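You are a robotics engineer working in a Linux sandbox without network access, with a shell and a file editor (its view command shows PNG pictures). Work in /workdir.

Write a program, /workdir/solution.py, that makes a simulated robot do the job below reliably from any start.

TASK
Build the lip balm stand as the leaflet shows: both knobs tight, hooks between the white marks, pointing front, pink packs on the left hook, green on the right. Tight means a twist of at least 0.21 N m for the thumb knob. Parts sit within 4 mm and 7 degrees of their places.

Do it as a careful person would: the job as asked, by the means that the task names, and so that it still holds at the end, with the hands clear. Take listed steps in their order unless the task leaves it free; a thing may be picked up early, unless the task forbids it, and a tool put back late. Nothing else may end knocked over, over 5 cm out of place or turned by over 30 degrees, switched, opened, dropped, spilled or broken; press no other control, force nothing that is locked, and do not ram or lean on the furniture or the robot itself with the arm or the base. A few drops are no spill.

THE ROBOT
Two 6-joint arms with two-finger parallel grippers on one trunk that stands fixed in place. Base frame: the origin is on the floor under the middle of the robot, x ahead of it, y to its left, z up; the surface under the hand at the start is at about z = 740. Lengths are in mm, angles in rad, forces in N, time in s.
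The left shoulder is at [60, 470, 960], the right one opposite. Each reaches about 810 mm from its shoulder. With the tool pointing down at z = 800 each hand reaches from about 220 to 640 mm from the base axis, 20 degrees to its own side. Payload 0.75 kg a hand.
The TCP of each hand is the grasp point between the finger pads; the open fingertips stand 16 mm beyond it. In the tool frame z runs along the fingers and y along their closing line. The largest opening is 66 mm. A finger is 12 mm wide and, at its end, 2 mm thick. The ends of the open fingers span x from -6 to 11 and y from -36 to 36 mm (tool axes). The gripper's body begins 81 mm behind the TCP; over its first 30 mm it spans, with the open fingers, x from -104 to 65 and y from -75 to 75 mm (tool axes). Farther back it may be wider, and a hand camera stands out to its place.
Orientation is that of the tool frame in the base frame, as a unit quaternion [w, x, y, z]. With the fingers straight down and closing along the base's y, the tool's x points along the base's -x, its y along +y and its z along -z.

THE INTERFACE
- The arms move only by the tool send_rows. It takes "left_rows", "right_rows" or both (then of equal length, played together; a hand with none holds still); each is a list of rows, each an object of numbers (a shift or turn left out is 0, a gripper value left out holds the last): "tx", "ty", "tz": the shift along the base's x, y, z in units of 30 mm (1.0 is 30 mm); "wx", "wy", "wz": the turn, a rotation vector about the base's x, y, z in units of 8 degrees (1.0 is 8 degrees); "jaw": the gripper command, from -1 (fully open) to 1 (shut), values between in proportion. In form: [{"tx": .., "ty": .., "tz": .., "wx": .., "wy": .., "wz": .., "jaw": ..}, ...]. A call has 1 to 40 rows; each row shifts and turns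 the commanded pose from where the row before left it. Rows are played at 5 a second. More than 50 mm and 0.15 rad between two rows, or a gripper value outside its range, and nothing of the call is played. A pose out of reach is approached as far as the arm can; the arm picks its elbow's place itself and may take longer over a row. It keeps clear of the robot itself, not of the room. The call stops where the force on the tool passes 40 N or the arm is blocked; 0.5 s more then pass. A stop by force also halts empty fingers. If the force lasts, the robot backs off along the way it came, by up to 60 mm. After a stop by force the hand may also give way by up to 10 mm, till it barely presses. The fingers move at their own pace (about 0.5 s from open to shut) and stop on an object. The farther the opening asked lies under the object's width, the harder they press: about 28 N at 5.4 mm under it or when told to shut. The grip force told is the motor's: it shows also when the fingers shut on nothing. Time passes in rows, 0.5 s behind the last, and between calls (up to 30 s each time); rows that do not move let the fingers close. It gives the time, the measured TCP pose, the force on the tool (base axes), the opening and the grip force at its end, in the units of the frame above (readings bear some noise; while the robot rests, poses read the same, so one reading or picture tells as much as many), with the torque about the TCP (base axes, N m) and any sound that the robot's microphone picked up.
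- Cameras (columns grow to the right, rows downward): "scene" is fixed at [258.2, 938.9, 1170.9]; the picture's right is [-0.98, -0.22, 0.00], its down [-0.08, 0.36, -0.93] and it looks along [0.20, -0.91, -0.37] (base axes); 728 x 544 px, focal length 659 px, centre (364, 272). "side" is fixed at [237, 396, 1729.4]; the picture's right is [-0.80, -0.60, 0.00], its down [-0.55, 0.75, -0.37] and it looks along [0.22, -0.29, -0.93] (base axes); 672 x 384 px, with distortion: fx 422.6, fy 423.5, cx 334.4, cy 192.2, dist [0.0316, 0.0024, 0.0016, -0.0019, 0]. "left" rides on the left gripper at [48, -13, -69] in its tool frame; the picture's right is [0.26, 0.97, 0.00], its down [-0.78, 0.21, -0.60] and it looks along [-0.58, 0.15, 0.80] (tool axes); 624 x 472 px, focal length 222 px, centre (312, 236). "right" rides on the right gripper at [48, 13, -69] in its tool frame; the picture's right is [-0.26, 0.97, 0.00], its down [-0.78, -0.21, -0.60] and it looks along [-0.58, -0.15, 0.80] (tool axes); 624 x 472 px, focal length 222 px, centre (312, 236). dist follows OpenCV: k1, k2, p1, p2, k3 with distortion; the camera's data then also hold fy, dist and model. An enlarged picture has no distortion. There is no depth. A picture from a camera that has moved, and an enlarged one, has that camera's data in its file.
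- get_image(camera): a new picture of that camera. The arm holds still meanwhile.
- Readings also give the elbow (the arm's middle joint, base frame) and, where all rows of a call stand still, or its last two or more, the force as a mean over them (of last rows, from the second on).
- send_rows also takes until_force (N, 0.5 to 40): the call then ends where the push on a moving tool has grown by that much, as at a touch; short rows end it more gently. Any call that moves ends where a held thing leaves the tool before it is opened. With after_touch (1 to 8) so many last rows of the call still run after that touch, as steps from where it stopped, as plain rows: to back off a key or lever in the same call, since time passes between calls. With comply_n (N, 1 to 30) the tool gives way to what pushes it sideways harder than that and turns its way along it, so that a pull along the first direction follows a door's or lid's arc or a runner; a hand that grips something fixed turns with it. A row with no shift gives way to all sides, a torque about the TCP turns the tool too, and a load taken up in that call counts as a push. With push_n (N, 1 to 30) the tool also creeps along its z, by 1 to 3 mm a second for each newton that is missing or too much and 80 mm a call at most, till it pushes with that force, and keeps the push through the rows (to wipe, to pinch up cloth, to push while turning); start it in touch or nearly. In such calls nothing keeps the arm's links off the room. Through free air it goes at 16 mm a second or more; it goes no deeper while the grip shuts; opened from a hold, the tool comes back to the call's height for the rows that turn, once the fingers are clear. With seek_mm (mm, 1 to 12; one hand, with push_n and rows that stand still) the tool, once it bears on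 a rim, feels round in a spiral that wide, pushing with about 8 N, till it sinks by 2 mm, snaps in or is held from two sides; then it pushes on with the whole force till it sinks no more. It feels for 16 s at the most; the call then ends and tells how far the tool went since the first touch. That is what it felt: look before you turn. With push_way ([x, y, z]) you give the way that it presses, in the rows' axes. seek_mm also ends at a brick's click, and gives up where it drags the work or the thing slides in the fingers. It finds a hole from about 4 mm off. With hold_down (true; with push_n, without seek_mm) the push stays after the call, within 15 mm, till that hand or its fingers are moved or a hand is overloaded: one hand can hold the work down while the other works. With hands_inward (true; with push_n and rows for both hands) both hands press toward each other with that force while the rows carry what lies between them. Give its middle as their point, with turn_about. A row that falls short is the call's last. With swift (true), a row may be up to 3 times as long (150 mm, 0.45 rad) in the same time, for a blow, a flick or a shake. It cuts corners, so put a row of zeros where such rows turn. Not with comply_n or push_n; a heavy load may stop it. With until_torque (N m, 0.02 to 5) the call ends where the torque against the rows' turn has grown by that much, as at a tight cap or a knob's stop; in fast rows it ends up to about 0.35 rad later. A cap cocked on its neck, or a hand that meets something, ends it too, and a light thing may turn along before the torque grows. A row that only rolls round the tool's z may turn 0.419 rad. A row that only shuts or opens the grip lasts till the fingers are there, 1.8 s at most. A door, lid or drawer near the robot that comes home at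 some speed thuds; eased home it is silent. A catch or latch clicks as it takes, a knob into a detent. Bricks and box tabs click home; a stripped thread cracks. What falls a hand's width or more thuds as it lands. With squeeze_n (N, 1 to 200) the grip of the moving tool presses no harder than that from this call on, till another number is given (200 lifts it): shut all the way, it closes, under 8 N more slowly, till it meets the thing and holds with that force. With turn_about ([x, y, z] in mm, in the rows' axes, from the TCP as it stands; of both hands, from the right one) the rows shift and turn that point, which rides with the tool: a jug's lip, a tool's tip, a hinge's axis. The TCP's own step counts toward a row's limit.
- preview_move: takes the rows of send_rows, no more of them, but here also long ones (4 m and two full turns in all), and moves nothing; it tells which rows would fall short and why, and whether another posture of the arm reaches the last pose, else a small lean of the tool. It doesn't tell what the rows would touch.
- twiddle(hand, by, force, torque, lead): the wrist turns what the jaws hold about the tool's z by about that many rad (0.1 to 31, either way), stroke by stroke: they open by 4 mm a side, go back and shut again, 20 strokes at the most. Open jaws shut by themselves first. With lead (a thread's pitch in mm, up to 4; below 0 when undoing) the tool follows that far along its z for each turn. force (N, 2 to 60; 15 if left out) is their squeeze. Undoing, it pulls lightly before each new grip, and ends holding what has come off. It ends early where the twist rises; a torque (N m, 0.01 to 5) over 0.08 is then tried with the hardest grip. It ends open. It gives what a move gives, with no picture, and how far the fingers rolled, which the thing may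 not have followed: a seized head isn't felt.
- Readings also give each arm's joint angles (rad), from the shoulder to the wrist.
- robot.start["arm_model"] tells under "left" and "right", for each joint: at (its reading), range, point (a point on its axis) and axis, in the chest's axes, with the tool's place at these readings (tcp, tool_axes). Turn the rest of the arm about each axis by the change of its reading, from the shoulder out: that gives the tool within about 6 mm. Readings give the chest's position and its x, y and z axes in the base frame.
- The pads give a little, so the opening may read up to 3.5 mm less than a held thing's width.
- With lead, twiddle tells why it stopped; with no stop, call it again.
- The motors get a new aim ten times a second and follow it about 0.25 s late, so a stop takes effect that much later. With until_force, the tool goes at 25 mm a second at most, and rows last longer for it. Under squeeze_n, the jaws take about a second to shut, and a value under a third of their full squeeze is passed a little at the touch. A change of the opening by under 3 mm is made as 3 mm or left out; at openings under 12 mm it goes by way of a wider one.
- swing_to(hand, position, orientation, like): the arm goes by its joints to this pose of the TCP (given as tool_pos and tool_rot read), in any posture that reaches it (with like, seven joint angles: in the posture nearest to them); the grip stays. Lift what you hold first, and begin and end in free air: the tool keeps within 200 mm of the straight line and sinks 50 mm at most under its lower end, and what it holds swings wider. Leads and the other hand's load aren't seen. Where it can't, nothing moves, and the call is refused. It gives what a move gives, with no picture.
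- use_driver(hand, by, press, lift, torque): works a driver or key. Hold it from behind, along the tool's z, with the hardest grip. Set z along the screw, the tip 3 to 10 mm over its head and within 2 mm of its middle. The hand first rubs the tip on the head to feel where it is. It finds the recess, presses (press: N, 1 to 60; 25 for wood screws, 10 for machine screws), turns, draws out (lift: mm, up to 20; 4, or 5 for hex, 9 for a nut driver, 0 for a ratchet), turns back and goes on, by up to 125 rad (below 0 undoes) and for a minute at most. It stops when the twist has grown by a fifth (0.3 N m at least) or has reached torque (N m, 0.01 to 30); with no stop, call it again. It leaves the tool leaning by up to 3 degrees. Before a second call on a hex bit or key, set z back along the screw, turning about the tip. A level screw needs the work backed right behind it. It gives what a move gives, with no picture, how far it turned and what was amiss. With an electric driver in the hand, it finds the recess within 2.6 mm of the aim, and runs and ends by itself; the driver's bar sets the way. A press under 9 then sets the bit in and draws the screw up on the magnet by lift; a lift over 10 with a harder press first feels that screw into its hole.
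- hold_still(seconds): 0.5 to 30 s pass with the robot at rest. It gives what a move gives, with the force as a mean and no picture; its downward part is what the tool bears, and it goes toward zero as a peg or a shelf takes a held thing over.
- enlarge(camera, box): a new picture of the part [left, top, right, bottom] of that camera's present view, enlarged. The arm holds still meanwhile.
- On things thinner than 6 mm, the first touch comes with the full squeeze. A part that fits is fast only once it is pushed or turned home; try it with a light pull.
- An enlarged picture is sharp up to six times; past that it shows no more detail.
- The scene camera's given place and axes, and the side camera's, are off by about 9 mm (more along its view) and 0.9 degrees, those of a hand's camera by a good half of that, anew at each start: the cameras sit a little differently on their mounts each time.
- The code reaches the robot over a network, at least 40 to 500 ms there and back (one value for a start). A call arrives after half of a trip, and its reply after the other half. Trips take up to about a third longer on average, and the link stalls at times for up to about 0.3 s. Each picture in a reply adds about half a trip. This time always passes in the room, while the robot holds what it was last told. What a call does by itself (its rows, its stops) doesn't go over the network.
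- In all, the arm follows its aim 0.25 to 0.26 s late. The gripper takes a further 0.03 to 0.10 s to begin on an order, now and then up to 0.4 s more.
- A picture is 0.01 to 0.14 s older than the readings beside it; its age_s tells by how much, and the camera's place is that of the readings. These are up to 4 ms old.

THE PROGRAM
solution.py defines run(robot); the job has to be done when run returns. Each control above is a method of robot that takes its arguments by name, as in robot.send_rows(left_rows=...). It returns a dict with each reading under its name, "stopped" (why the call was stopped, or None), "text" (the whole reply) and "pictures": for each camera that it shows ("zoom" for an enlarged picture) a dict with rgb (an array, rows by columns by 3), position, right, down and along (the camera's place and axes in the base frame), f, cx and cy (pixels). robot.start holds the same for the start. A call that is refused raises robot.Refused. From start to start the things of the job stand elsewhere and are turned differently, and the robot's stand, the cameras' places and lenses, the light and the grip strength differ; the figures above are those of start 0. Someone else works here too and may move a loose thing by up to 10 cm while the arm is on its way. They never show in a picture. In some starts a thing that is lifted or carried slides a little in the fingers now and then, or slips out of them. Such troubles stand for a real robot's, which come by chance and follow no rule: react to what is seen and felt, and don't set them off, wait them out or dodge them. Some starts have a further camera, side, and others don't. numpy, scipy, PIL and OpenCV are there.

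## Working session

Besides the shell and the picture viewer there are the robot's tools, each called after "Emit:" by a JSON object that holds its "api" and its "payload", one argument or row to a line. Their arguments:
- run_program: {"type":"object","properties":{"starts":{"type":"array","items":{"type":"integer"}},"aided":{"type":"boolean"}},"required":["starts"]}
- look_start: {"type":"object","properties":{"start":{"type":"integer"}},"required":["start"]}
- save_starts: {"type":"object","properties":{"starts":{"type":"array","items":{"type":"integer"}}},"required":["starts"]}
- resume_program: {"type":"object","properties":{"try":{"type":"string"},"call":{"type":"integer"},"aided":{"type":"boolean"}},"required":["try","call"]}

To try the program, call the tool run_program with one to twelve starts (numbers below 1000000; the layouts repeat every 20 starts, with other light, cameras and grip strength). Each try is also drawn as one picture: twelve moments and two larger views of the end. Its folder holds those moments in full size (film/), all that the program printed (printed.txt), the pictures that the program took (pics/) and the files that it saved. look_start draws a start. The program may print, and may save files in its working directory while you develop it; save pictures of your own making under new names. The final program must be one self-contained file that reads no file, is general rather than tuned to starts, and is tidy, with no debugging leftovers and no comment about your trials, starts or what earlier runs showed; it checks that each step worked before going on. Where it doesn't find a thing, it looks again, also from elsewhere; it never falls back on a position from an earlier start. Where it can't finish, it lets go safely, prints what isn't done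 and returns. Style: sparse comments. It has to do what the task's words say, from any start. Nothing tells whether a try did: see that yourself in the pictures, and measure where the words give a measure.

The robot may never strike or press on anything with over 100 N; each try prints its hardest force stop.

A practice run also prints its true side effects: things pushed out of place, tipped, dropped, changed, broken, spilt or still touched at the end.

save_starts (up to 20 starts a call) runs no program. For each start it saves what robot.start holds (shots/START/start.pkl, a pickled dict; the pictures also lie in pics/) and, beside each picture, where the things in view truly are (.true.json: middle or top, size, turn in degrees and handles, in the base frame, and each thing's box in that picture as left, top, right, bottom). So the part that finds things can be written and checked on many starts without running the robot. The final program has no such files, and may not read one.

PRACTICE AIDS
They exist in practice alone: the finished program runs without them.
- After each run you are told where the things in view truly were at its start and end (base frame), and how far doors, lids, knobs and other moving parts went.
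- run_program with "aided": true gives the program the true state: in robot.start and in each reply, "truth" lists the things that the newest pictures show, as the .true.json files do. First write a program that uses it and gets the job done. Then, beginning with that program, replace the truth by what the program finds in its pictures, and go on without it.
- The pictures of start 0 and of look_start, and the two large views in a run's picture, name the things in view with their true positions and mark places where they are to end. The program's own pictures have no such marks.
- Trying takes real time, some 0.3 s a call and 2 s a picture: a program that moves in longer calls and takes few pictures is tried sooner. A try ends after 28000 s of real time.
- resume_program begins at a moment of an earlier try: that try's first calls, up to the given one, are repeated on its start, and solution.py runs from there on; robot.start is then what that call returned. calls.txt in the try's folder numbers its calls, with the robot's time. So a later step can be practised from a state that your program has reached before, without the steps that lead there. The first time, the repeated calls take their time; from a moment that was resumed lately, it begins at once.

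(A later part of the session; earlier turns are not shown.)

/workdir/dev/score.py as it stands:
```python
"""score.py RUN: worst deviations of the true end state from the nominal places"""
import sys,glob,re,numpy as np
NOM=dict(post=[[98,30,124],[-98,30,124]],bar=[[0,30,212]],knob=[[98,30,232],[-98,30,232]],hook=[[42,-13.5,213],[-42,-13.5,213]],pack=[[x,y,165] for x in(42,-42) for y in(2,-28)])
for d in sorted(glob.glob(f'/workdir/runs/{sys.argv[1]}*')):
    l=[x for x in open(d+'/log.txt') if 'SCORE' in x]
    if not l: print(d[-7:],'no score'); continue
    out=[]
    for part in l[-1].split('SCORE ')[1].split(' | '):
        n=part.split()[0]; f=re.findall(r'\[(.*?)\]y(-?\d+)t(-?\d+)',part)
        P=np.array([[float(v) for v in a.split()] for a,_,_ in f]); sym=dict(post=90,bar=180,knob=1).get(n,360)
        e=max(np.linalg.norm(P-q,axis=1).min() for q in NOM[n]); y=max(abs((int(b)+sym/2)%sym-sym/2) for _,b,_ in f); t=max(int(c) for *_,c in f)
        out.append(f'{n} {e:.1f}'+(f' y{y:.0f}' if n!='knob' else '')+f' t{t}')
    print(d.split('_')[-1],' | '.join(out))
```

Emit:
{"api": "run_program", "payload": {
  "starts": [65,66,67,70,71,72,73,74,75,76,77,78],
  "aided": true
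}}

```text
start 65: the program ran to its end; ended at 2038 s after 1171 calls; force stops 0; side effects: none; picture: runs/047_start65/film.png
truly, at the start (base frame, mm): stand foot middle [539.0, 146.0, 764.0], turned -94.0 degrees; square post middle [520.0, 315.0, 748.0], turned -90.0 degrees; square post middle [498.0, 400.0, 748.0], turned -84.0 degrees; cross bar middle [359.0, 164.0, 750.0], turned -121.0 degrees; display hook middle [601.0, -86.0, 787.0], turned -106.0 degrees; lip balm pack middle [410.0, -32.0, 801.0], turned -106.0 degrees; lip balm pack middle [449.0, -131.0, 801.0], turned -106.0 degrees; display hook middle [578.0, -167.0, 787.0], turned -106.0 degrees; lip balm pack middle [387.0, -113.0, 801.0], turned -106.0 degrees; lip balm pack middle [472.0, -50.0, 801.0], turned -106.0 degrees; thumb knob middle [346.0, 316.0, 750.0], turned -61.0 degrees; thumb knob middle [345.0, 410.0, 750.0], turned 153.0 degrees; lotion pump middle [398.0, 484.0, 815.0], turned 0.0 degrees; lotion pump middle [473.0, 484.0, 815.0], turned 0.0 degrees; lotion pump middle [548.0, 484.0, 815.0], turned 0.0 degrees; pump rack middle [473.0, 490.0, 785.0], turned -90.0 degrees
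truly, at the end (base frame, mm): stand foot middle [539.0, 145.0, 764.0], turned -94.0 degrees; square post middle [575.0, 241.0, 864.0], turned -95.0 degrees; square post middle [560.0, 45.0, 864.0], turned -95.0 degrees; cross bar middle [567.0, 143.0, 952.0], turned -94.0 degrees; display hook middle [527.0, 188.0, 952.0], turned -94.0 degrees; lip balm pack middle [541.0, 187.0, 904.0], turned -94.0 degrees; lip balm pack middle [510.0, 189.0, 905.0], turned -94.0 degrees; display hook middle [521.0, 104.0, 952.0], turned -94.0 degrees; lip balm pack middle [535.0, 103.0, 904.0], turned -94.0 degrees; lip balm pack middle [506.0, 106.0, 905.0], turned -94.0 degrees; thumb knob middle [574.0, 241.0, 972.0], turned -179.0 degrees; thumb knob middle [559.0, 46.0, 972.0], turned -38.0 degrees; lotion pump middle [398.0, 484.0, 815.0], turned 0.0 degrees; lotion pump middle [473.0, 484.0, 815.0], turned 0.0 degrees; lotion pump middle [548.0, 484.0, 815.0], turned 0.0 degrees; pump rack middle [473.0, 490.0, 785.0], turned -90.0 degrees
Trying again: the hook has shifted in the fingers
Trying again: the hook doesn't go into its place
Trying again: the straight way is out of reach
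The stand is built.

start 66: the program ran to its end; ended at 1458 s after 996 calls; force stops 0; side effects: none; picture: runs/047_start66/film.png
truly, at the start (base frame, mm): stand foot middle [482.0, 104.0, 764.0], turned -105.0 degrees; square post middle [452.0, 276.0, 748.0], turned -94.0 degrees; square post middle [461.0, 353.0, 748.0], turned -103.0 degrees; cross bar middle [281.0, 53.0, 750.0], turned -86.0 degrees; display hook middle [564.0, -97.0, 787.0], turned -77.0 degrees; lip balm pack middle [370.0, -141.0, 801.0], turned -77.0 degrees; lip balm pack middle [452.0, -208.0, 801.0], turned -77.0 degrees; display hook middle [583.0, -178.0, 787.0], turned -77.0 degrees; lip balm pack middle [389.0, -223.0, 801.0], turned -77.0 degrees; lip balm pack middle [433.0, -126.0, 801.0], turned -77.0 degrees; thumb knob middle [298.0, 279.0, 750.0], turned 96.0 degrees; thumb knob middle [306.0, 341.0, 750.0], turned 94.0 degrees; lotion pump middle [423.0, 434.0, 815.0], turned 0.0 degrees; lotion pump middle [348.0, 434.0, 815.0], turned 0.0 degrees; parts block middle [498.0, -155.0, 768.0], turned -77.0 degrees; lotion pump middle [498.0, 434.0, 815.0], turned 0.0 degrees
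truly, at the end (base frame, mm): stand foot middle [482.0, 103.0, 764.0], turned -105.0 degrees; square post middle [535.0, 190.0, 864.0], turned -106.0 degrees; square post middle [485.0, 1.0, 864.0], turned -105.0 degrees; cross bar middle [510.0, 95.0, 952.0], turned -105.0 degrees; display hook middle [457.0, 64.0, 952.0], turned -105.0 degrees; lip balm pack middle [464.0, 149.0, 905.0], turned -105.0 degrees; lip balm pack middle [494.0, 141.0, 904.0], turned -105.0 degrees; display hook middle [478.0, 145.0, 952.0], turned -105.0 degrees; lip balm pack middle [471.0, 60.0, 904.0], turned -104.0 degrees; lip balm pack middle [442.0, 68.0, 905.0], turned -106.0 degrees; thumb knob middle [534.0, 191.0, 972.0], turned -163.0 degrees; thumb knob middle [484.0, 1.0, 972.0], turned -60.0 degrees; lotion pump middle [348.0, 434.0, 815.0], turned 0.0 degrees; lotion pump middle [423.0, 434.0, 815.0], turned 0.0 degrees; lotion pump middle [498.0, 434.0, 815.0], turned 0.0 degrees; pump rack middle [423.0, 440.0, 785.0], turned -90.0 degrees
The stand is built.

start 67: the program ran to its end; ended at 1553 s after 1093 calls; force stops 0; side effects: none; picture: runs/047_start67/film.png
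truly, at the start (base frame, mm): stand foot middle [548.0, 169.0, 764.0], turned -92.0 degrees; square post middle [520.0, 315.0, 748.0], turned -90.0 degrees; square post middle [495.0, 390.0, 748.0], turned -96.0 degrees; cross bar middle [350.0, 153.0, 750.0], turned -58.0 degrees; display hook middle [556.0, -22.0, 787.0], turned -94.0 degrees; lip balm pack middle [358.0, -10.0, 801.0], turned -94.0 degrees; lip balm pack middle [418.0, -98.0, 801.0], turned -94.0 degrees; display hook middle [551.0, -106.0, 787.0], turned -94.0 degrees; lip balm pack middle [353.0, -94.0, 801.0], turned -94.0 degrees; lip balm pack middle [423.0, -14.0, 801.0], turned -94.0 degrees; thumb knob middle [337.0, 292.0, 750.0], turned 111.0 degrees; thumb knob middle [317.0, 417.0, 750.0], turned 104.0 degrees; folded teal t-shirt middle [464.0, -818.0, 791.0], turned -90.0 degrees; folded teal t-shirt middle [464.0, -824.0, 770.0], turned -89.0 degrees; folded teal t-shirt middle [469.0, -819.0, 750.0], turned -91.0 degrees; teal t-shirt middle [475.0, -479.0, 763.0], its own corners (two of the hem, then the upper outer ends) [[398.0, -528.0, 742.0], [484.0, -559.0, 755.0], [557.0, -543.0, 751.0], [407.0, -396.0, 741.0]], the middle of its top edge [586.0, -473.0, 754.0], 24% lying open
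truly, at the end (base frame, mm): stand foot middle [548.0, 169.0, 764.0], turned -92.0 degrees; square post middle [582.0, 266.0, 864.0], turned -92.0 degrees; square post middle [574.0, 69.0, 864.0], turned -93.0 degrees; cross bar middle [578.0, 168.0, 952.0], turned -92.0 degrees; display hook middle [534.0, 128.0, 953.0], turned -92.0 degrees; lip balm pack middle [553.0, 209.0, 905.0], turned -92.0 degrees; lip balm pack middle [522.0, 211.0, 906.0], turned -92.0 degrees; display hook middle [537.0, 210.0, 953.0], turned -92.0 degrees; lip balm pack middle [548.0, 127.0, 905.0], turned -92.0 degrees; lip balm pack middle [520.0, 128.0, 906.0], turned -92.0 degrees; thumb knob middle [582.0, 266.0, 972.0], turned 40.0 degrees; thumb knob middle [574.0, 69.0, 972.0], turned -27.0 degrees; lotion pump middle [398.0, 484.0, 815.0], turned 0.0 degrees; lotion pump middle [473.0, 484.0, 815.0], turned 0.0 degrees; lotion pump middle [548.0, 484.0, 815.0], turned 0.0 degrees; pump rack middle [473.0, 490.0, 785.0], turned -90.0 degrees
The stand is built.

start 70: the program ran to its end; ended at 2072 s after 1259 calls; force stops 0; side effects: none; picture: runs/047_start70/film.png
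truly, at the start (base frame, mm): stand foot middle [578.0, 20.0, 764.0], turned 91.0 degrees; square post middle [569.0, 176.0, 748.0], turned -88.0 degrees; square post middle [570.0, 265.0, 748.0], turned -81.0 degrees; cross bar middle [405.0, 23.0, 750.0], turned -70.0 degrees; display hook middle [694.0, -224.0, 787.0], turned -94.0 degrees; lip balm pack middle [496.0, -211.0, 801.0], turned -94.0 degrees; lip balm pack middle [555.0, -299.0, 801.0], turned -94.0 degrees; display hook middle [689.0, -307.0, 787.0], turned -94.0 degrees; lip balm pack middle [490.0, -294.0, 801.0], turned -94.0 degrees; lip balm pack middle [561.0, -215.0, 801.0], turned -94.0 degrees; thumb knob middle [377.0, 161.0, 750.0], turned 92.0 degrees; thumb knob middle [419.0, 258.0, 750.0], turned 62.0 degrees; lotion pump middle [448.0, 334.0, 815.0], turned 0.0 degrees; lotion pump middle [523.0, 334.0, 815.0], turned 0.0 degrees; teal t-shirt middle [525.0, -629.0, 763.0], its own corners (two of the hem, then the upper outer ends) [[448.0, -678.0, 742.0], [534.0, -709.0, 755.0], [607.0, -693.0, 751.0], [457.0, -546.0, 741.0]], the middle of its top edge [636.0, -623.0, 754.0], 24% lying open; folded teal t-shirt middle [514.0, -968.0, 791.0], turned -90.0 degrees
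truly, at the end (base frame, mm): stand foot middle [463.0, 83.0, 764.0], turned 156.0 degrees; square post middle [362.0, 96.0, 864.0], turned -24.0 degrees; square post middle [540.0, 18.0, 864.0], turned 156.0 degrees; cross bar middle [452.0, 57.0, 952.0], turned -24.0 degrees; display hook middle [508.0, 80.0, 952.0], turned 156.0 degrees; lip balm pack middle [502.0, 68.0, 904.0], turned 157.0 degrees; lip balm pack middle [513.0, 93.0, 905.0], turned 156.0 degrees; display hook middle [432.0, 113.0, 952.0], turned 156.0 degrees; lip balm pack middle [426.0, 100.0, 904.0], turned 157.0 degrees; lip balm pack middle [437.0, 126.0, 905.0], turned 156.0 degrees; thumb knob middle [541.0, 19.0, 973.0], turned 93.0 degrees; thumb knob middle [362.0, 97.0, 973.0], turned 68.0 degrees; lotion pump middle [448.0, 334.0, 815.0], turned 0.0 degrees; lotion pump middle [523.0, 334.0, 815.0], turned 0.0 degrees; pump rack middle [523.0, 340.0, 785.0], turned -90.0 degrees; lotion pump middle [598.0, 334.0, 815.0], turned 0.0 degrees
Trying again: the straight way is out of reach
Trying again: no free way for the left arm
Trying again: the left arm can't withdraw
The stand is built.

start 71: the program ran to its end; ended at 1332 s after 978 calls; force stops 0; side effects: none; picture: runs/047_start71/film.png
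truly, at the start (base frame, mm): stand foot middle [569.0, 193.0, 764.0], turned -19.0 degrees; square post middle [558.0, 346.0, 748.0], turned -86.0 degrees; square post middle [566.0, 438.0, 748.0], turned -80.0 degrees; cross bar middle [370.0, 190.0, 750.0], turned -88.0 degrees; display hook middle [566.0, 14.0, 787.0], turned -79.0 degrees; lip balm pack middle [370.0, -22.0, 801.0], turned -79.0 degrees; lip balm pack middle [449.0, -93.0, 801.0], turned -79.0 degrees; display hook middle [581.0, -68.0, 787.0], turned -79.0 degrees; lip balm pack middle [386.0, -105.0, 801.0], turned -79.0 degrees; lip balm pack middle [434.0, -10.0, 801.0], turned -79.0 degrees; thumb knob middle [408.0, 335.0, 750.0], turned 95.0 degrees; thumb knob middle [399.0, 388.0, 750.0], turned 91.0 degrees; folded teal t-shirt middle [514.0, -768.0, 791.0], turned -90.0 degrees; folded teal t-shirt middle [514.0, -774.0, 770.0], turned -89.0 degrees; folded teal t-shirt middle [520.0, -768.0, 750.0], turned -91.0 degrees; lotion pump middle [448.0, 534.0, 815.0], turned 0.0 degrees
truly, at the end (base frame, mm): stand foot middle [569.0, 194.0, 764.0], turned -20.0 degrees; square post middle [671.0, 190.0, 864.0], turned -110.0 degrees; square post middle [487.0, 255.0, 864.0], turned 159.0 degrees; cross bar middle [579.0, 222.0, 952.0], turned 161.0 degrees; display hook middle [526.0, 196.0, 953.0], turned -19.0 degrees; lip balm pack middle [531.0, 209.0, 905.0], turned -20.0 degrees; lip balm pack middle [521.0, 181.0, 905.0], turned -19.0 degrees; display hook middle [604.0, 168.0, 953.0], turned -19.0 degrees; lip balm pack middle [600.0, 155.0, 905.0], turned -19.0 degrees; lip balm pack middle [609.0, 182.0, 905.0], turned -19.0 degrees; thumb knob middle [671.0, 190.0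, 972.0], turned 5.0 degrees; thumb knob middle [487.0, 255.0, 972.0], turned 116.0 degrees; lotion pump middle [448.0, 534.0, 815.0], turned 0.0 degrees; lotion pump middle [523.0, 534.0, 815.0], turned 0.0 degrees; teal t-shirt middle [525.0, -429.0, 763.0], its own corners (two of the hem, then the upper outer ends) [[448.0, -478.0, 742.0], [534.0, -509.0, 755.0], [607.0, -492.0, 751.0], [457.0, -346.0, 741.0]], the middle of its top edge [636.0, -423.0, 754.0], 24% lying open; pump rack middle [523.0, 540.0, 785.0], turned -90.0 degrees
The stand is built.

start 72: the program ran to its end; ended at 1610 s after 1017 calls; force stops 0; side effects: none; picture: runs/047_start72/film.png
truly, at the start (base frame, mm): stand foot middle [489.0, -2.0, 764.0], turned -97.0 degrees; square post middle [544.0, 166.0, 748.0], turned -98.0 degrees; square post middle [495.0, 253.0, 748.0], turned -93.0 degrees; cross bar middle [372.0, 13.0, 750.0], turned -90.0 degrees; display hook middle [532.0, -207.0, 787.0], turned -85.0 degrees; lip balm pack middle [334.0, -224.0, 801.0], turned -85.0 degrees; lip balm pack middle [406.0, -302.0, 801.0], turned -85.0 degrees; display hook middle [539.0, -291.0, 787.0], turned -85.0 degrees; lip balm pack middle [341.0, -308.0, 801.0], turned -85.0 degrees; lip balm pack middle [398.0, -219.0, 801.0], turned -85.0 degrees; thumb knob middle [308.0, 173.0, 750.0], turned 162.0 degrees; thumb knob middle [335.0, 277.0, 750.0], turned -90.0 degrees; parts block middle [459.0, -256.0, 768.0], turned -85.0 degrees; teal t-shirt middle [475.0, -629.0, 763.0], its own corners (two of the hem, then the upper outer ends) [[398.0, -678.0, 742.0], [484.0, -709.0, 755.0], [557.0, -693.0, 751.0], [407.0, -546.0, 741.0]], the middle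 of its top edge [586.0, -623.0, 754.0], 24% lying open; lotion pump middle [398.0, 334.0, 815.0], turned 0.0 degrees; lotion pump middle [473.0, 334.0, 815.0], turned 0.0 degrees
truly, at the end (base frame, mm): stand foot middle [490.0, -2.0, 764.0], turned -97.0 degrees; square post middle [509.0, -103.0, 864.0], turned 83.0 degrees; square post middle [532.0, 91.0, 864.0], turned -96.0 degrees; cross bar middle [522.0, -6.0, 952.0], turned -97.0 degrees; display hook middle [474.0, -42.0, 953.0], turned -97.0 degrees; lip balm pack middle [469.0, 42.0, 906.0], turned -97.0 degrees; lip balm pack middle [500.0, 38.0, 905.0], turned -96.0 degrees; display hook middle [484.0, 40.0, 953.0], turned -97.0 degrees; lip balm pack middle [459.0, -40.0, 906.0], turned -97.0 degrees; lip balm pack middle [489.0, -44.0, 905.0], turned -96.0 degrees; thumb knob middle [510.0, -103.0, 972.0], turned 76.0 degrees; thumb knob middle [533.0, 91.0, 972.0], turned 117.0 degrees; lotion pump middle [398.0, 334.0, 815.0], turned 0.0 degrees; lotion pump middle [473.0, 334.0, 815.0], turned 0.0 degrees; pump rack middle [473.0, 340.0, 785.0], turned -90.0 degrees; lotion pump middle [548.0, 334.0, 815.0], turned 0.0 degrees
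The stand is built.

start 73: the program ran to its end; ended at 1401 s after 981 calls; force stops 0; side effects: none; picture: runs/047_start73/film.png
truly, at the start (base frame, mm): stand foot middle [481.0, 138.0, 764.0], turned -90.0 degrees; square post middle [525.0, 284.0, 748.0], turned -88.0 degrees; square post middle [522.0, 413.0, 748.0], turned -101.0 degrees; cross bar middle [329.0, 123.0, 750.0], turned 94.0 degrees; display hook middle [526.0, -94.0, 787.0], turned -104.0 degrees; lip balm pack middle [333.0, -46.0, 801.0], turned -104.0 degrees; lip balm pack middle [376.0, -143.0, 801.0], turned -104.0 degrees; display hook middle [505.0, -175.0, 787.0], turned -104.0 degrees; lip balm pack middle [313.0, -127.0, 801.0], turned -104.0 degrees; lip balm pack middle [396.0, -61.0, 801.0], turned -104.0 degrees; thumb knob middle [371.0, 328.0, 750.0], turned -58.0 degrees; thumb knob middle [322.0, 397.0, 750.0], turned -138.0 degrees; lotion pump middle [398.0, 484.0, 815.0], turned 0.0 degrees; lotion pump middle [473.0, 484.0, 815.0], turned 0.0 degrees; lotion pump middle [548.0, 484.0, 815.0], turned 0.0 degrees; pump rack middle [473.0, 490.0, 785.0], turned -90.0 degrees
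truly, at the end (base frame, mm): stand foot middle [481.0, 138.0, 764.0], turned -90.0 degrees; square post middle [511.0, 40.0, 864.0], turned 178.0 degrees; square post middle [511.0, 235.0, 864.0], turned 179.0 degrees; cross bar middle [511.0, 137.0, 952.0], turned 90.0 degrees; display hook middle [468.0, 95.0, 953.0], turned -90.0 degrees; lip balm pack middle [484.0, 179.0, 904.0], turned -90.0 degrees; lip balm pack middle [453.0, 179.0, 905.0], turned -90.0 degrees; display hook middle [468.0, 179.0, 953.0], turned -90.0 degrees; lip balm pack middle [484.0, 95.0, 904.0], turned -90.0 degrees; lip balm pack middle [452.0, 95.0, 905.0], turned -90.0 degrees; thumb knob middle [511.0, 235.0, 972.0], turned -76.0 degrees; thumb knob middle [511.0, 40.0, 972.0], turned 51.0 degrees; lotion pump middle [398.0, 484.0, 815.0], turned 0.0 degrees; lotion pump middle [473.0, 484.0, 815.0], turned 0.0 degrees; lotion pump middle [548.0, 484.0, 815.0], turned 0.0 degrees; pump rack middle [473.0, 490.0, 785.0], turned -90.0 degrees
The stand is built.

start 74: the program ran to its end; ended at 1360 s after 925 calls; force stops 0; side effects: none; picture: runs/047_start74/film.png
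truly, at the start (base frame, mm): stand foot middle [491.0, 103.0, 764.0], turned -84.0 degrees; square post middle [463.0, 277.0, 748.0], turned -91.0 degrees; square post middle [477.0, 346.0, 748.0], turned -104.0 degrees; cross bar middle [353.0, 131.0, 750.0], turned -97.0 degrees; display hook middle [531.0, -97.0, 787.0], turned -86.0 degrees; lip balm pack middle [332.0, -111.0, 801.0], turned -86.0 degrees; lip balm pack middle [403.0, -190.0, 801.0], turned -86.0 degrees; display hook middle [537.0, -181.0, 787.0], turned -86.0 degrees; lip balm pack middle [338.0, -195.0, 801.0], turned -86.0 degrees; lip balm pack middle [397.0, -107.0, 801.0], turned -86.0 degrees; thumb knob middle [291.0, 214.0, 750.0], turned 115.0 degrees; thumb knob middle [278.0, 294.0, 750.0], turned 74.0 degrees; parts block middle [457.0, -145.0, 768.0], turned -86.0 degrees; lotion pump middle [348.0, 434.0, 815.0], turned 0.0 degrees; lotion pump middle [423.0, 434.0, 815.0], turned 0.0 degrees; lotion pump middle [498.0, 434.0, 815.0], turned 0.0 degrees
truly, at the end (base frame, mm): stand foot middle [491.0, 102.0, 764.0], turned -84.0 degrees; square post middle [530.0, 8.0, 864.0], turned -174.0 degrees; square post middle [510.0, 203.0, 864.0], turned -86.0 degrees; cross bar middle [520.0, 105.0, 952.0], turned -84.0 degrees; display hook middle [473.0, 141.0, 953.0], turned -84.0 degrees; lip balm pack middle [488.0, 142.0, 904.0], turned -84.0 degrees; lip balm pack middle [458.0, 139.0, 905.0], turned -84.0 degrees; display hook middle [482.0, 59.0, 953.0], turned -84.0 degrees; lip balm pack middle [468.0, 58.0, 905.0], turned -84.0 degrees; lip balm pack middle [497.0, 61.0, 904.0], turned -84.0 degrees; thumb knob middle [510.0, 204.0, 972.0], turned -38.0 degrees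; thumb knob middle [530.0, 7.0, 972.0], turned -43.0 degrees; lotion pump middle [348.0, 434.0, 815.0], turned 0.0 degrees; lotion pump middle [423.0, 434.0, 815.0], turned 0.0 degrees; lotion pump middle [498.0, 434.0, 815.0], turned 0.0 degrees; pump rack middle [423.0, 440.0, 785.0], turned -90.0 degrees
The stand is built.

start 75: the program ran to its end; ended at 1239 s after 900 calls; force stops 0; side effects: none; picture: runs/047_start75/film.png
truly, at the start (base frame, mm): stand foot middle [478.0, 185.0, 764.0], turned 16.0 degrees; square post middle [482.0, 323.0, 748.0], turned -85.0 degrees; square post middle [456.0, 380.0, 748.0], turned -97.0 degrees; cross bar middle [299.0, 173.0, 750.0], turned -100.0 degrees; display hook middle [578.0, -44.0, 787.0], turned -75.0 degrees; lip balm pack middle [386.0, -95.0, 801.0], turned -75.0 degrees; lip balm pack middle [471.0, -159.0, 801.0], turned -75.0 degrees; display hook middle [600.0, -125.0, 787.0], turned -75.0 degrees; lip balm pack middle [408.0, -176.0, 801.0], turned -75.0 degrees; lip balm pack middle [449.0, -78.0, 801.0], turned -75.0 degrees; thumb knob middle [282.0, 322.0, 750.0], turned 91.0 degrees; thumb knob middle [285.0, 377.0, 750.0], turned 107.0 degrees; parts block middle [515.0, -104.0, 768.0], turned -75.0 degrees; lotion pump middle [348.0, 484.0, 815.0], turned 0.0 degrees; lotion pump middle [423.0, 484.0, 815.0], turned 0.0 degrees; lotion pump middle [498.0, 484.0, 815.0], turned 0.0 degrees
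truly, at the end (base frame, mm): stand foot middle [478.0, 185.0, 764.0], turned 16.0 degrees; square post middle [563.0, 241.0, 864.0], turned -76.0 degrees; square post middle [375.0, 187.0, 864.0], turned -76.0 degrees; cross bar middle [470.0, 214.0, 952.0], turned -164.0 degrees; display hook middle [523.0, 184.0, 953.0], turned 16.0 degrees; lip balm pack middle [438.0, 176.0, 904.0], turned 15.0 degrees; lip balm pack middle [446.0, 147.0, 905.0], turned 15.0 degrees; display hook middle [442.0, 161.0, 953.0], turned 16.0 degrees; lip balm pack middle [527.0, 169.0, 905.0], turned 15.0 degrees; lip balm pack middle [519.0, 198.0, 904.0], turned 16.0 degrees; thumb knob middle [375.0, 186.0, 972.0], turned -131.0 degrees; thumb knob middle [563.0, 240.0, 972.0], turned -1.0 degrees; lotion pump middle [348.0, 484.0, 815.0], turned 0.0 degrees; lotion pump middle [423.0, 484.0, 815.0], turned 0.0 degrees; lotion pump middle [498.0, 484.0, 815.0], turned 0.0 degrees; pump rack middle [423.0, 490.0, 785.0], turned -90.0 degrees
The stand is built.

start 76: the program ran to its end; ended at 1467 s after 994 calls; force stops 0; side effects: none; picture: runs/047_start76/film.png
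truly, at the start (base frame, mm): stand foot middle [479.0, 141.0, 764.0], turned -174.0 degrees; square post middle [481.0, 269.0, 748.0], turned -96.0 degrees; square post middle [485.0, 316.0, 748.0], turned -88.0 degrees; cross bar middle [291.0, 116.0, 750.0], turned 94.0 degrees; display hook middle [593.0, -87.0, 787.0], turned -69.0 degrees; lip balm pack middle [408.0, -160.0, 801.0], turned -69.0 degrees; lip balm pack middle [499.0, -215.0, 801.0], turned -69.0 degrees; display hook middle [624.0, -165.0, 787.0], turned -69.0 degrees; lip balm pack middle [439.0, -238.0, 801.0], turned -69.0 degrees; lip balm pack middle [469.0, -136.0, 801.0], turned -69.0 degrees; thumb knob middle [332.0, 272.0, 750.0], turned 80.0 degrees; thumb knob middle [364.0, 363.0, 750.0], turned 74.0 degrees; parts block middle [537.0, -155.0, 768.0], turned -69.0 degrees; lotion pump middle [348.0, 434.0, 815.0], turned 0.0 degrees; lotion pump middle [423.0, 434.0, 815.0], turned 0.0 degrees; lotion pump middle [498.0, 434.0, 815.0], turned 0.0 degrees
truly, at the end (base frame, mm): stand foot middle [480.0, 145.0, 764.0], turned -172.0 degrees; square post middle [581.0, 128.0, 864.0], turned -84.0 degrees; square post middle [387.0, 102.0, 864.0], turned -84.0 degrees; cross bar middle [484.0, 116.0, 952.0], turned -172.0 degrees; display hook middle [521.0, 164.0, 953.0], turned -172.0 degrees; lip balm pack middle [523.0, 149.0, 904.0], turned -172.0 degrees; lip balm pack middle [519.0, 178.0, 905.0], turned -172.0 degrees; display hook middle [436.0, 153.0, 953.0], turned -172.0 degrees; lip balm pack middle [438.0, 138.0, 904.0], turned -172.0 degrees; lip balm pack middle [435.0, 168.0, 905.0], turned -172.0 degrees; thumb knob middle [387.0, 102.0, 972.0], turned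 -21.0 degrees; thumb knob middle [581.0, 129.0, 972.0], turned -103.0 degrees; lotion pump middle [348.0, 434.0, 815.0], turned 0.0 degrees; lotion pump middle [423.0, 434.0, 815.0], turned 0.0 degrees; lotion pump middle [498.0, 434.0, 815.0], turned 0.0 degrees; pump rack middle [423.0, 440.0, 785.0], turned -90.0 degrees
The stand is built.

start 77: the program ran to its end; ended at 1528 s after 1017 calls; force stops 0; side effects: none; picture: runs/047_start77/film.png
truly, at the start (base frame, mm): stand foot middle [490.0, 131.0, 764.0], turned 163.0 degrees; square post middle [506.0, 275.0, 748.0], turned -88.0 degrees; square post middle [538.0, 350.0, 748.0], turned -95.0 degrees; cross bar middle [299.0, 72.0, 750.0], turned 92.0 degrees; display hook middle [557.0, -60.0, 787.0], turned -73.0 degrees; lip balm pack middle [367.0, -118.0, 801.0], turned -73.0 degrees; lip balm pack middle [454.0, -179.0, 801.0], turned -73.0 degrees; display hook middle [582.0, -140.0, 787.0], turned -73.0 degrees; lip balm pack middle [392.0, -198.0, 801.0], turned -73.0 degrees; lip balm pack middle [429.0, -99.0, 801.0], turned -73.0 degrees; thumb knob middle [305.0, 237.0, 750.0], turned -115.0 degrees; thumb knob middle [379.0, 331.0, 750.0], turned 67.0 degrees; parts block middle [496.0, -122.0, 768.0], turned -73.0 degrees; lotion pump middle [398.0, 434.0, 815.0], turned 0.0 degrees; lotion pump middle [473.0, 434.0, 815.0], turned 0.0 degrees; lotion pump middle [548.0, 434.0, 815.0], turned 0.0 degrees
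truly, at the end (base frame, mm): stand foot middle [490.0, 131.0, 764.0], turned 163.0 degrees; square post middle [576.0, 75.0, 864.0], turned -107.0 degrees; square post middle [388.0, 131.0, 864.0], turned 162.0 degrees; cross bar middle [482.0, 103.0, 952.0], turned -17.0 degrees; display hook middle [454.0, 157.0, 953.0], turned 163.0 degrees; lip balm pack middle [531.0, 117.0, 904.0], turned 163.0 degrees; lip balm pack middle [540.0, 146.0, 905.0], turned 163.0 degrees; display hook middle [536.0, 132.0, 953.0], turned 163.0 degrees; lip balm pack middle [450.0, 142.0, 904.0], turned 163.0 degrees; lip balm pack middle [458.0, 171.0, 905.0], turned 163.0 degrees; thumb knob middle [577.0, 75.0, 972.0], turned 98.0 degrees; thumb knob middle [387.0, 131.0, 972.0], turned -84.0 degrees; lotion pump middle [398.0, 434.0, 815.0], turned 0.0 degrees; lotion pump middle [473.0, 434.0, 815.0], turned 0.0 degrees; lotion pump middle [548.0, 434.0, 815.0], turned 0.0 degrees; pump rack middle [473.0, 440.0, 785.0], turned -90.0 degrees
The stand is built.

start 78: the program ran to its end; ended at 1623 s after 1171 calls; force stops 0; side effects: none; picture: runs/047_start78/film.png
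truly, at the start (base frame, mm): stand foot middle [549.0, 153.0, 764.0], turned -85.0 degrees; square post middle [501.0, 322.0, 748.0], turned -95.0 degrees; square post middle [518.0, 401.0, 748.0], turned -96.0 degrees; cross bar middle [383.0, 121.0, 750.0], turned 100.0 degrees; display hook middle [614.0, -56.0, 787.0], turned -95.0 degrees; lip balm pack middle [416.0, -39.0, 801.0], turned -95.0 degrees; lip balm pack middle [473.0, -128.0, 801.0], turned -95.0 degrees; display hook middle [607.0, -140.0, 787.0], turned -95.0 degrees; lip balm pack middle [408.0, -122.0, 801.0], turned -95.0 degrees; lip balm pack middle [481.0, -44.0, 801.0], turned -95.0 degrees; thumb knob middle [309.0, 301.0, 750.0], turned 117.0 degrees; thumb knob middle [305.0, 396.0, 750.0], turned 94.0 degrees; lotion pump middle [398.0, 484.0, 815.0], turned 0.0 degrees; lotion pump middle [473.0, 484.0, 815.0], turned 0.0 degrees; lotion pump middle [548.0, 484.0, 815.0], turned 0.0 degrees; pump rack middle [473.0, 490.0, 785.0], turned -90.0 degrees
truly, at the end (base frame, mm): stand foot middle [549.0, 153.0, 764.0], turned -85.0 degrees; square post middle [570.0, 254.0, 864.0], turned -87.0 degrees; square post middle [588.0, 58.0, 864.0], turned -86.0 degrees; cross bar middle [579.0, 156.0, 952.0], turned 95.0 degrees; display hook middle [533.0, 194.0, 953.0], turned -85.0 degrees; lip balm pack middle [548.0, 195.0, 904.0], turned -84.0 degrees; lip balm pack middle [518.0, 192.0, 905.0], turned -85.0 degrees; display hook middle [541.0, 108.0, 953.0], turned -85.0 degrees; lip balm pack middle [556.0, 110.0, 904.0], turned -85.0 degrees; lip balm pack middle [527.0, 107.0, 905.0], turned -85.0 degrees; thumb knob middle [570.0, 254.0, 972.0], turned -15.0 degrees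; thumb knob middle [588.0, 58.0, 972.0], turned -120.0 degrees; lotion pump middle [398.0, 484.0, 815.0], turned 0.0 degrees; lotion pump middle [473.0, 484.0, 815.0], turned 0.0 degrees; lotion pump middle [548.0, 484.0, 815.0], turned 0.0 degrees; pump rack middle [473.0, 490.0, 785.0], turned -90.0 degrees
The stand is built.
```

```bash
cd /workdir; export OMP_NUM_THREADS=1; python3 dev/score.py 047 | head -60; python3 tmp/kn2.py 047 | head -60; wc -l src/*.py; diff -r src tmp/src_bak7 | head
```

```text
start65 post 2.1 y1 t1 | bar 1.9 y0 t1 | knob 3.2 t1 | hook 1.9 y0 t3 | pack 4.0 y0 t1
start66 post 1.3 y1 t1 | bar 1.0 y0 t1 | knob 2.5 t1 | hook 2.9 y0 t3 | pack 3.0 y1 t2
start67 post 1.1 y1 t0 | bar 0.0 y0 t0 | knob 1.1 t0 | hook 1.8 y0 t2 | pack 2.4 y0 t1
start70 post 2.2 y0 t1 | bar 1.9 y0 t1 | knob 3.5 t1 | hook 2.3 y0 t3 | pack 4.3 y1 t2
start71 post 1.4 y1 t0 | bar 0.4 y1 t0 | knob 1.4 t0 | hook 1.1 y1 t2 | pack 2.1 y1 t1
start72 post 1.2 y1 t0 | bar 2.2 y0 t0 | knob 2.2 t0 | hook 2.6 y0 t2 | pack 3.3 y1 t1
start73 post 1.0 y2 t0 | bar 1.0 y0 t0 | knob 1.0 t0 | hook 1.1 y0 t2 | pack 1.7 y0 t1
start74 post 1.1 y2 t0 | bar 0.8 y0 t0 | knob 1.6 t0 | hook 1.3 y0 t2 | pack 2.3 y0 t1
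start75 post 1.0 y2 t0 | bar 0.3 y0 t0 | knob 1.3 t0 | hook 1.0 y0 t2 | pack 1.6 y1 t1
start76 post 0.9 y2 t0 | bar 0.7 y0 t0 | knob 0.4 t0 | hook 1.3 y0 t2 | pack 1.5 y0 t2
start77 post 1.7 y1 t0 | bar 1.0 y0 t0 | knob 2.5 t0 | hook 1.9 y0 t2 | pack 1.7 y0 t2
start78 post 0.9 y2 t0 | bar 0.4 y0 t0 | knob 0.9 t0 | hook 2.6 y0 t2 | pack 2.8 y1 t1
start65 
  l z-0.94: 147/-4(3.7) 93/-1(1.7) 45/3(0.1) 46/12(0.4) 47/11(-0.6) 33/33(-0.9) 4/43(-0.9) 4/45(-0.9) 
  l z-0.77: 86/-2(3.7) 86/5(2.1) 46/12(1.1) 46/13(0.1) 48/15(-0.7) 47/14(-1.4) 45/11(-2.3) 46/19(-3.0) 7/39(-3.2) 4/40(-3.0)
start66 
  l z-0.98: 146/-3(2.5) 45/6(0.3) 46/8(0.3) 28/32(-0.1) 5/46(-0.1) 0/42(0.2) 
  l z-0.77: 109/21(4.3) 109/22(1.9) 47/15(1.1) 46/15(0.2) 45/8(0.6) 47/13(-0.4) 46/19(-1.2) 45/23(-2.0) 35/29(-2.6) 12/29(-2.7) -1/32(-2.4)
start67 
  l z-0.94: 131/4(1.9) 44/10(1.6) 47/8(0.6) 45/13(-0.4) 45/3(-1.1) 47/8(-1.9) 44/22(-2.2) 12/47(-2.8) 4/48(-2.8) 
  l z-0.77: 94/11(5.3) 93/14(4.3) 93/9(1.4) 46/9(-0.1) 46/15(0.7) 45/17(0.8) 46/20(-2.3) 10/54(-0.6) 23/37(-2.0) 4/43(-1.4)
start70 
  l z-0.87: 115/-2(3.9) 101/4(1.5) 46/1(-0.4) 46/9(-0.4) 47/5(-0.6) 45/24(-1.9) 39/34(-2.2) 3/48(-2.0) 4/45(-1.8) 
  r z-0.77: 117/15(3.0) 46/3(3.0) 46/11(3.1) 54/9(0.2) 48/15(-0.9) 46/13(-0.3) 48/23(-0.3) 
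  r z-0.77: 27/32(-3.8) 14/41(-3.1) 1/44(-3.6)
start71 
  l z-1.: 239/-3(2.4) 45/12(1.7) 45/11(-0.3) 46/9(-0.7) 47/9(-1.7) 44/8(-1.7) 41/30(-1.9) 5/45(-2.0) 2/44(-1.9) 
  l z-0.77: 72/9(5.2) 70/1(4.0) 71/2(3.1) 55/4(1.7) 48/9(0.9) 43/9(0.1) 46/9(-0.8) 47/16(-1.8) 27/28(-1.3) 8/40(-1.1) 3/42(-1.7)
start72 
  l z-0.87: 107/10(4.3) 108/5(1.9) 46/-0(1.7) 45/9(0.9) 46/9(0.3) 46/9(-0.2) 44/4(-1.2) 46/5(-2.0) 46/17(-3.0) 34/45(-3.4) 8/50(-3.5) 
  r z-0.87: 140/5(2.0) 46/9(1.4) 46/9(1.0) 44/2(-0.2) 45/9(-1.1) 41/37(-1.5) 2/44(-2.4) 1/45(-2.0)
start73 
  l z-1.: 255/3(2.5) 44/8(0.6) 46/8(-0.1) 46/8(-0.5) 44/11(-1.3) 44/8(-1.6) 37/45(-2.3) 1/46(-2.3) 
  l z-0.77: 86/20(3.4) 70/19(2.3) 46/17(-0.2) 45/19(-0.3) 45/28(-1.1) 36/29(-1.6) 1/45(-1.6) 7/46(-1.4)
start74 
  l z-1.: 262/3(2.4) 44/10(3.0) 47/1(1.2) 46/9(-0.1) 44/11(-0.8) 46/9(-0.8) 27/44(-1.0) 3/52(-1.3) 
  l z-0.77: 85/19(4.2) 85/13(3.1) 54/22(1.9) 46/15(0.8) 45/17(0.2) 47/13(-0.1) 46/21(-1.0) 42/23(-1.6) 25/34(0.1) 1/29(-1.8) 1/33(-0.0)
start75 
  l z-1.: 233/-6(2.6) 46/10(1.4) 47/11(1.5) 46/10(-1.0) 45/9(-1.0) 46/13(-1.1) 44/23(-2.3) 10/53(-2.3) 0/49(-2.4) 
  l z-0.98: 162/-0(3.5) 76/-5(1.2) 47/11(0.3) 46/11(-0.5) 44/27(-1.1) 6/45(-1.0) 2/45(-1.2)
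start76 
  l z-1.: 224/1(2.3) 46/7(1.3) 47/9(-0.1) 43/10(-1.7) 45/9(-1.7) 45/12(-1.9) 47/14(-2.8) 22/45(-2.8) 1/50(-3.0) 
  l z-0.77: 109/-4(3.8) 93/-6(2.1) 47/8(1.0) 46/7(0.4) 43/4(0.2) 44/2(-0.2) 46/9(-0.9) 47/3(-2.3) 39/6(-2.9) 30/28(-3.1) 8/48(-3.2) 1/40(-0.9)
start77 
  l z-1.: 45/11(1.6) 46/10(0.2) 46/10(-0.8) 46/13(-0.9) 44/35(-1.4) 6/45(-1.2) 3/56(-1.3) 
  l z-0.77: 101/4(2.1) 43/12(1.6) 44/13(1.2) 48/10(0.5) 46/5(0.1) 44/15(-0.4) 30/30(-0.1) 13/37(-0.8)
start78 
  l z-0.98: 131/-0(1.9) 46/8(1.8) 46/11(0.4) 46/8(-0.5) 46/13(-1.4) 42/17(-2.1) 12/43(-2.1) 1/54(-1.5) 
  l z-0.77: 72/6(3.8) 71/4(3.3) 64/6(2.4) 46/9(1.6) 48/0(0.5) 47/15(-0.2) 44/18(-1.2) 48/5(-2.1) 42/34(-1.7) 6/38(-1.8) 1/42(-1.7)
   192 src/a_base.py
   133 src/b_shape.py
   120 src/c_parts.py
   344 src/d_vision.py
   307 src/e_arm.py
   312 src/f_world.py
   351 src/g_plan.py
   348 src/h_find.py
   370 src/i_job.py
   194 src/j_main.py
  2671 total
Binary files src/__pycache__/g_plan.cpython-313.pyc and tmp/src_bak7/__pycache__/g_plan.cpython-313.pyc differ
Binary files src/__pycache__/j_main.cpython-313.pyc and tmp/src_bak7/__pycache__/j_main.cpython-313.pyc differ
```

```bash
cd /workdir; cat dev/score.py; for s in 65 66 70 72; do grep SCORE runs/047_start$s/log.txt | tail -1; done
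```

```text
"""score.py RUN: worst deviations of the true end state from the nominal places"""
import sys,glob,re,numpy as np
NOM=dict(post=[[98,30,124],[-98,30,124]],bar=[[0,30,212]],knob=[[98,30,232],[-98,30,232]],hook=[[42,-13.5,213],[-42,-13.5,213]],pack=[[x,y,165] for x in(42,-42) for y in(2,-28)])
for d in sorted(glob.glob(f'/workdir/runs/{sys.argv[1]}*')):
    l=[x for x in open(d+'/log.txt') if 'SCORE' in x]
    if not l: print(d[-7:],'no score'); continue
    out=[]
    for part in l[-1].split('SCORE ')[1].split(' | '):
        n=part.split()[0]; f=re.findall(r'\[(.*?)\]y(-?\d+)t(-?\d+)',part)
        P=np.array([[float(v) for v in a.split()] for a,_,_ in f]); sym=dict(post=90,bar=180,knob=1).get(n,360)
        e=max(np.linalg.norm(P-q,axis=1).min() for q in NOM[n]); y=max(abs((int(b)+sym/2)%sym-sym/2) for _,b,_ in f); t=max(int(c) for *_,c in f)
        out.append(f'{n} {e:.1f}'+(f' y{y:.0f}' if n!='knob' else '')+f' t{t}')
    print(d.split('_')[-1],' | '.join(out))
[1171 t2037 c154] SCORE post [ 98.3 27.9 124. ]y-1t1 [-98.3 29.2 124. ]y-1t1 | bar [ 0. 28.1 212. ]y0t1 | knob [ 97.4 26.9 232. ]y56t1 [-98.2 28.2 232. ]y-85t1 | hook [ 42.2 -15.1 212. ]y0t3 [-42.1 -15. 212. ]y0t3 | pack [ 41.2 -30.2 165. ]y0t1 [ 42.2 -1.1 164. ]y0t1 [-41.9 -32. 165. ]y0t1 [-42. -0.9 164. ]y0t1
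[996 t1458 c126] SCORE post [ 97.7 29.3 124. ]y0t1 [-97.8 28.7 124. ]y-1t1 | bar [ 0.5 29.1 212. ]y0t1 | knob [ 98. 28.3 232. ]y45t1 [-98.5 27.5 232. ]y-58t1 | hook [ 44.1 -14.1 212. ]y0t3 [-39.5 -14.7 212. ]y0t3 | pack [ 44.2 -29.6 165. ]y-1t1 [ 44.4 0.5 164. ]y1t1 [-39.8 1.8 164. ]y0t2 [-39.8 -29.3 165. ]y0t1
[1259 t2072 c204] SCORE post [ 97.6 29.2 124. ]y-180t1 [-96.8 28.1 124. ]y0t1 | bar [ -0.5 28.2 212. ]y-180t1 | knob [ 98. 28.3 233. ]y-88t1 [-97.3 26.7 233. ]y-63t1 | hook [ 40.5 -14.8 212. ]y0t3 [-42.3 -15.6 212. ]y0t3 | pack [ 40.7 -0.5 164. ]y1t1 [ 41.2 -28.7 165. ]y0t2 [-41.6 -29.5 165. ]y0t1 [-41.7 -2.2 164. ]y1t1
[1017 t1610 c130] SCORE post [ 97.9 31.2 124. ]y-180t0 [-97.4 30.4 124. ]y1t0 | bar [ 0.1 32.2 212. ]y0t0 | knob [ 97.8 32.2 232. ]y173t0 [-97.5 31.3 232. ]y-146t0 | hook [ 41.7 -11. 213. ]y0t2 [-41. -11.1 213. ]y0t2 | pack [ 41.5 -26.1 166. ]y0t1 [ 41.8 4.1 165. ]y1t1 [-40.9 5.1 165. ]y1t1 [-41.1 -26.2 166. ]y0t1
```

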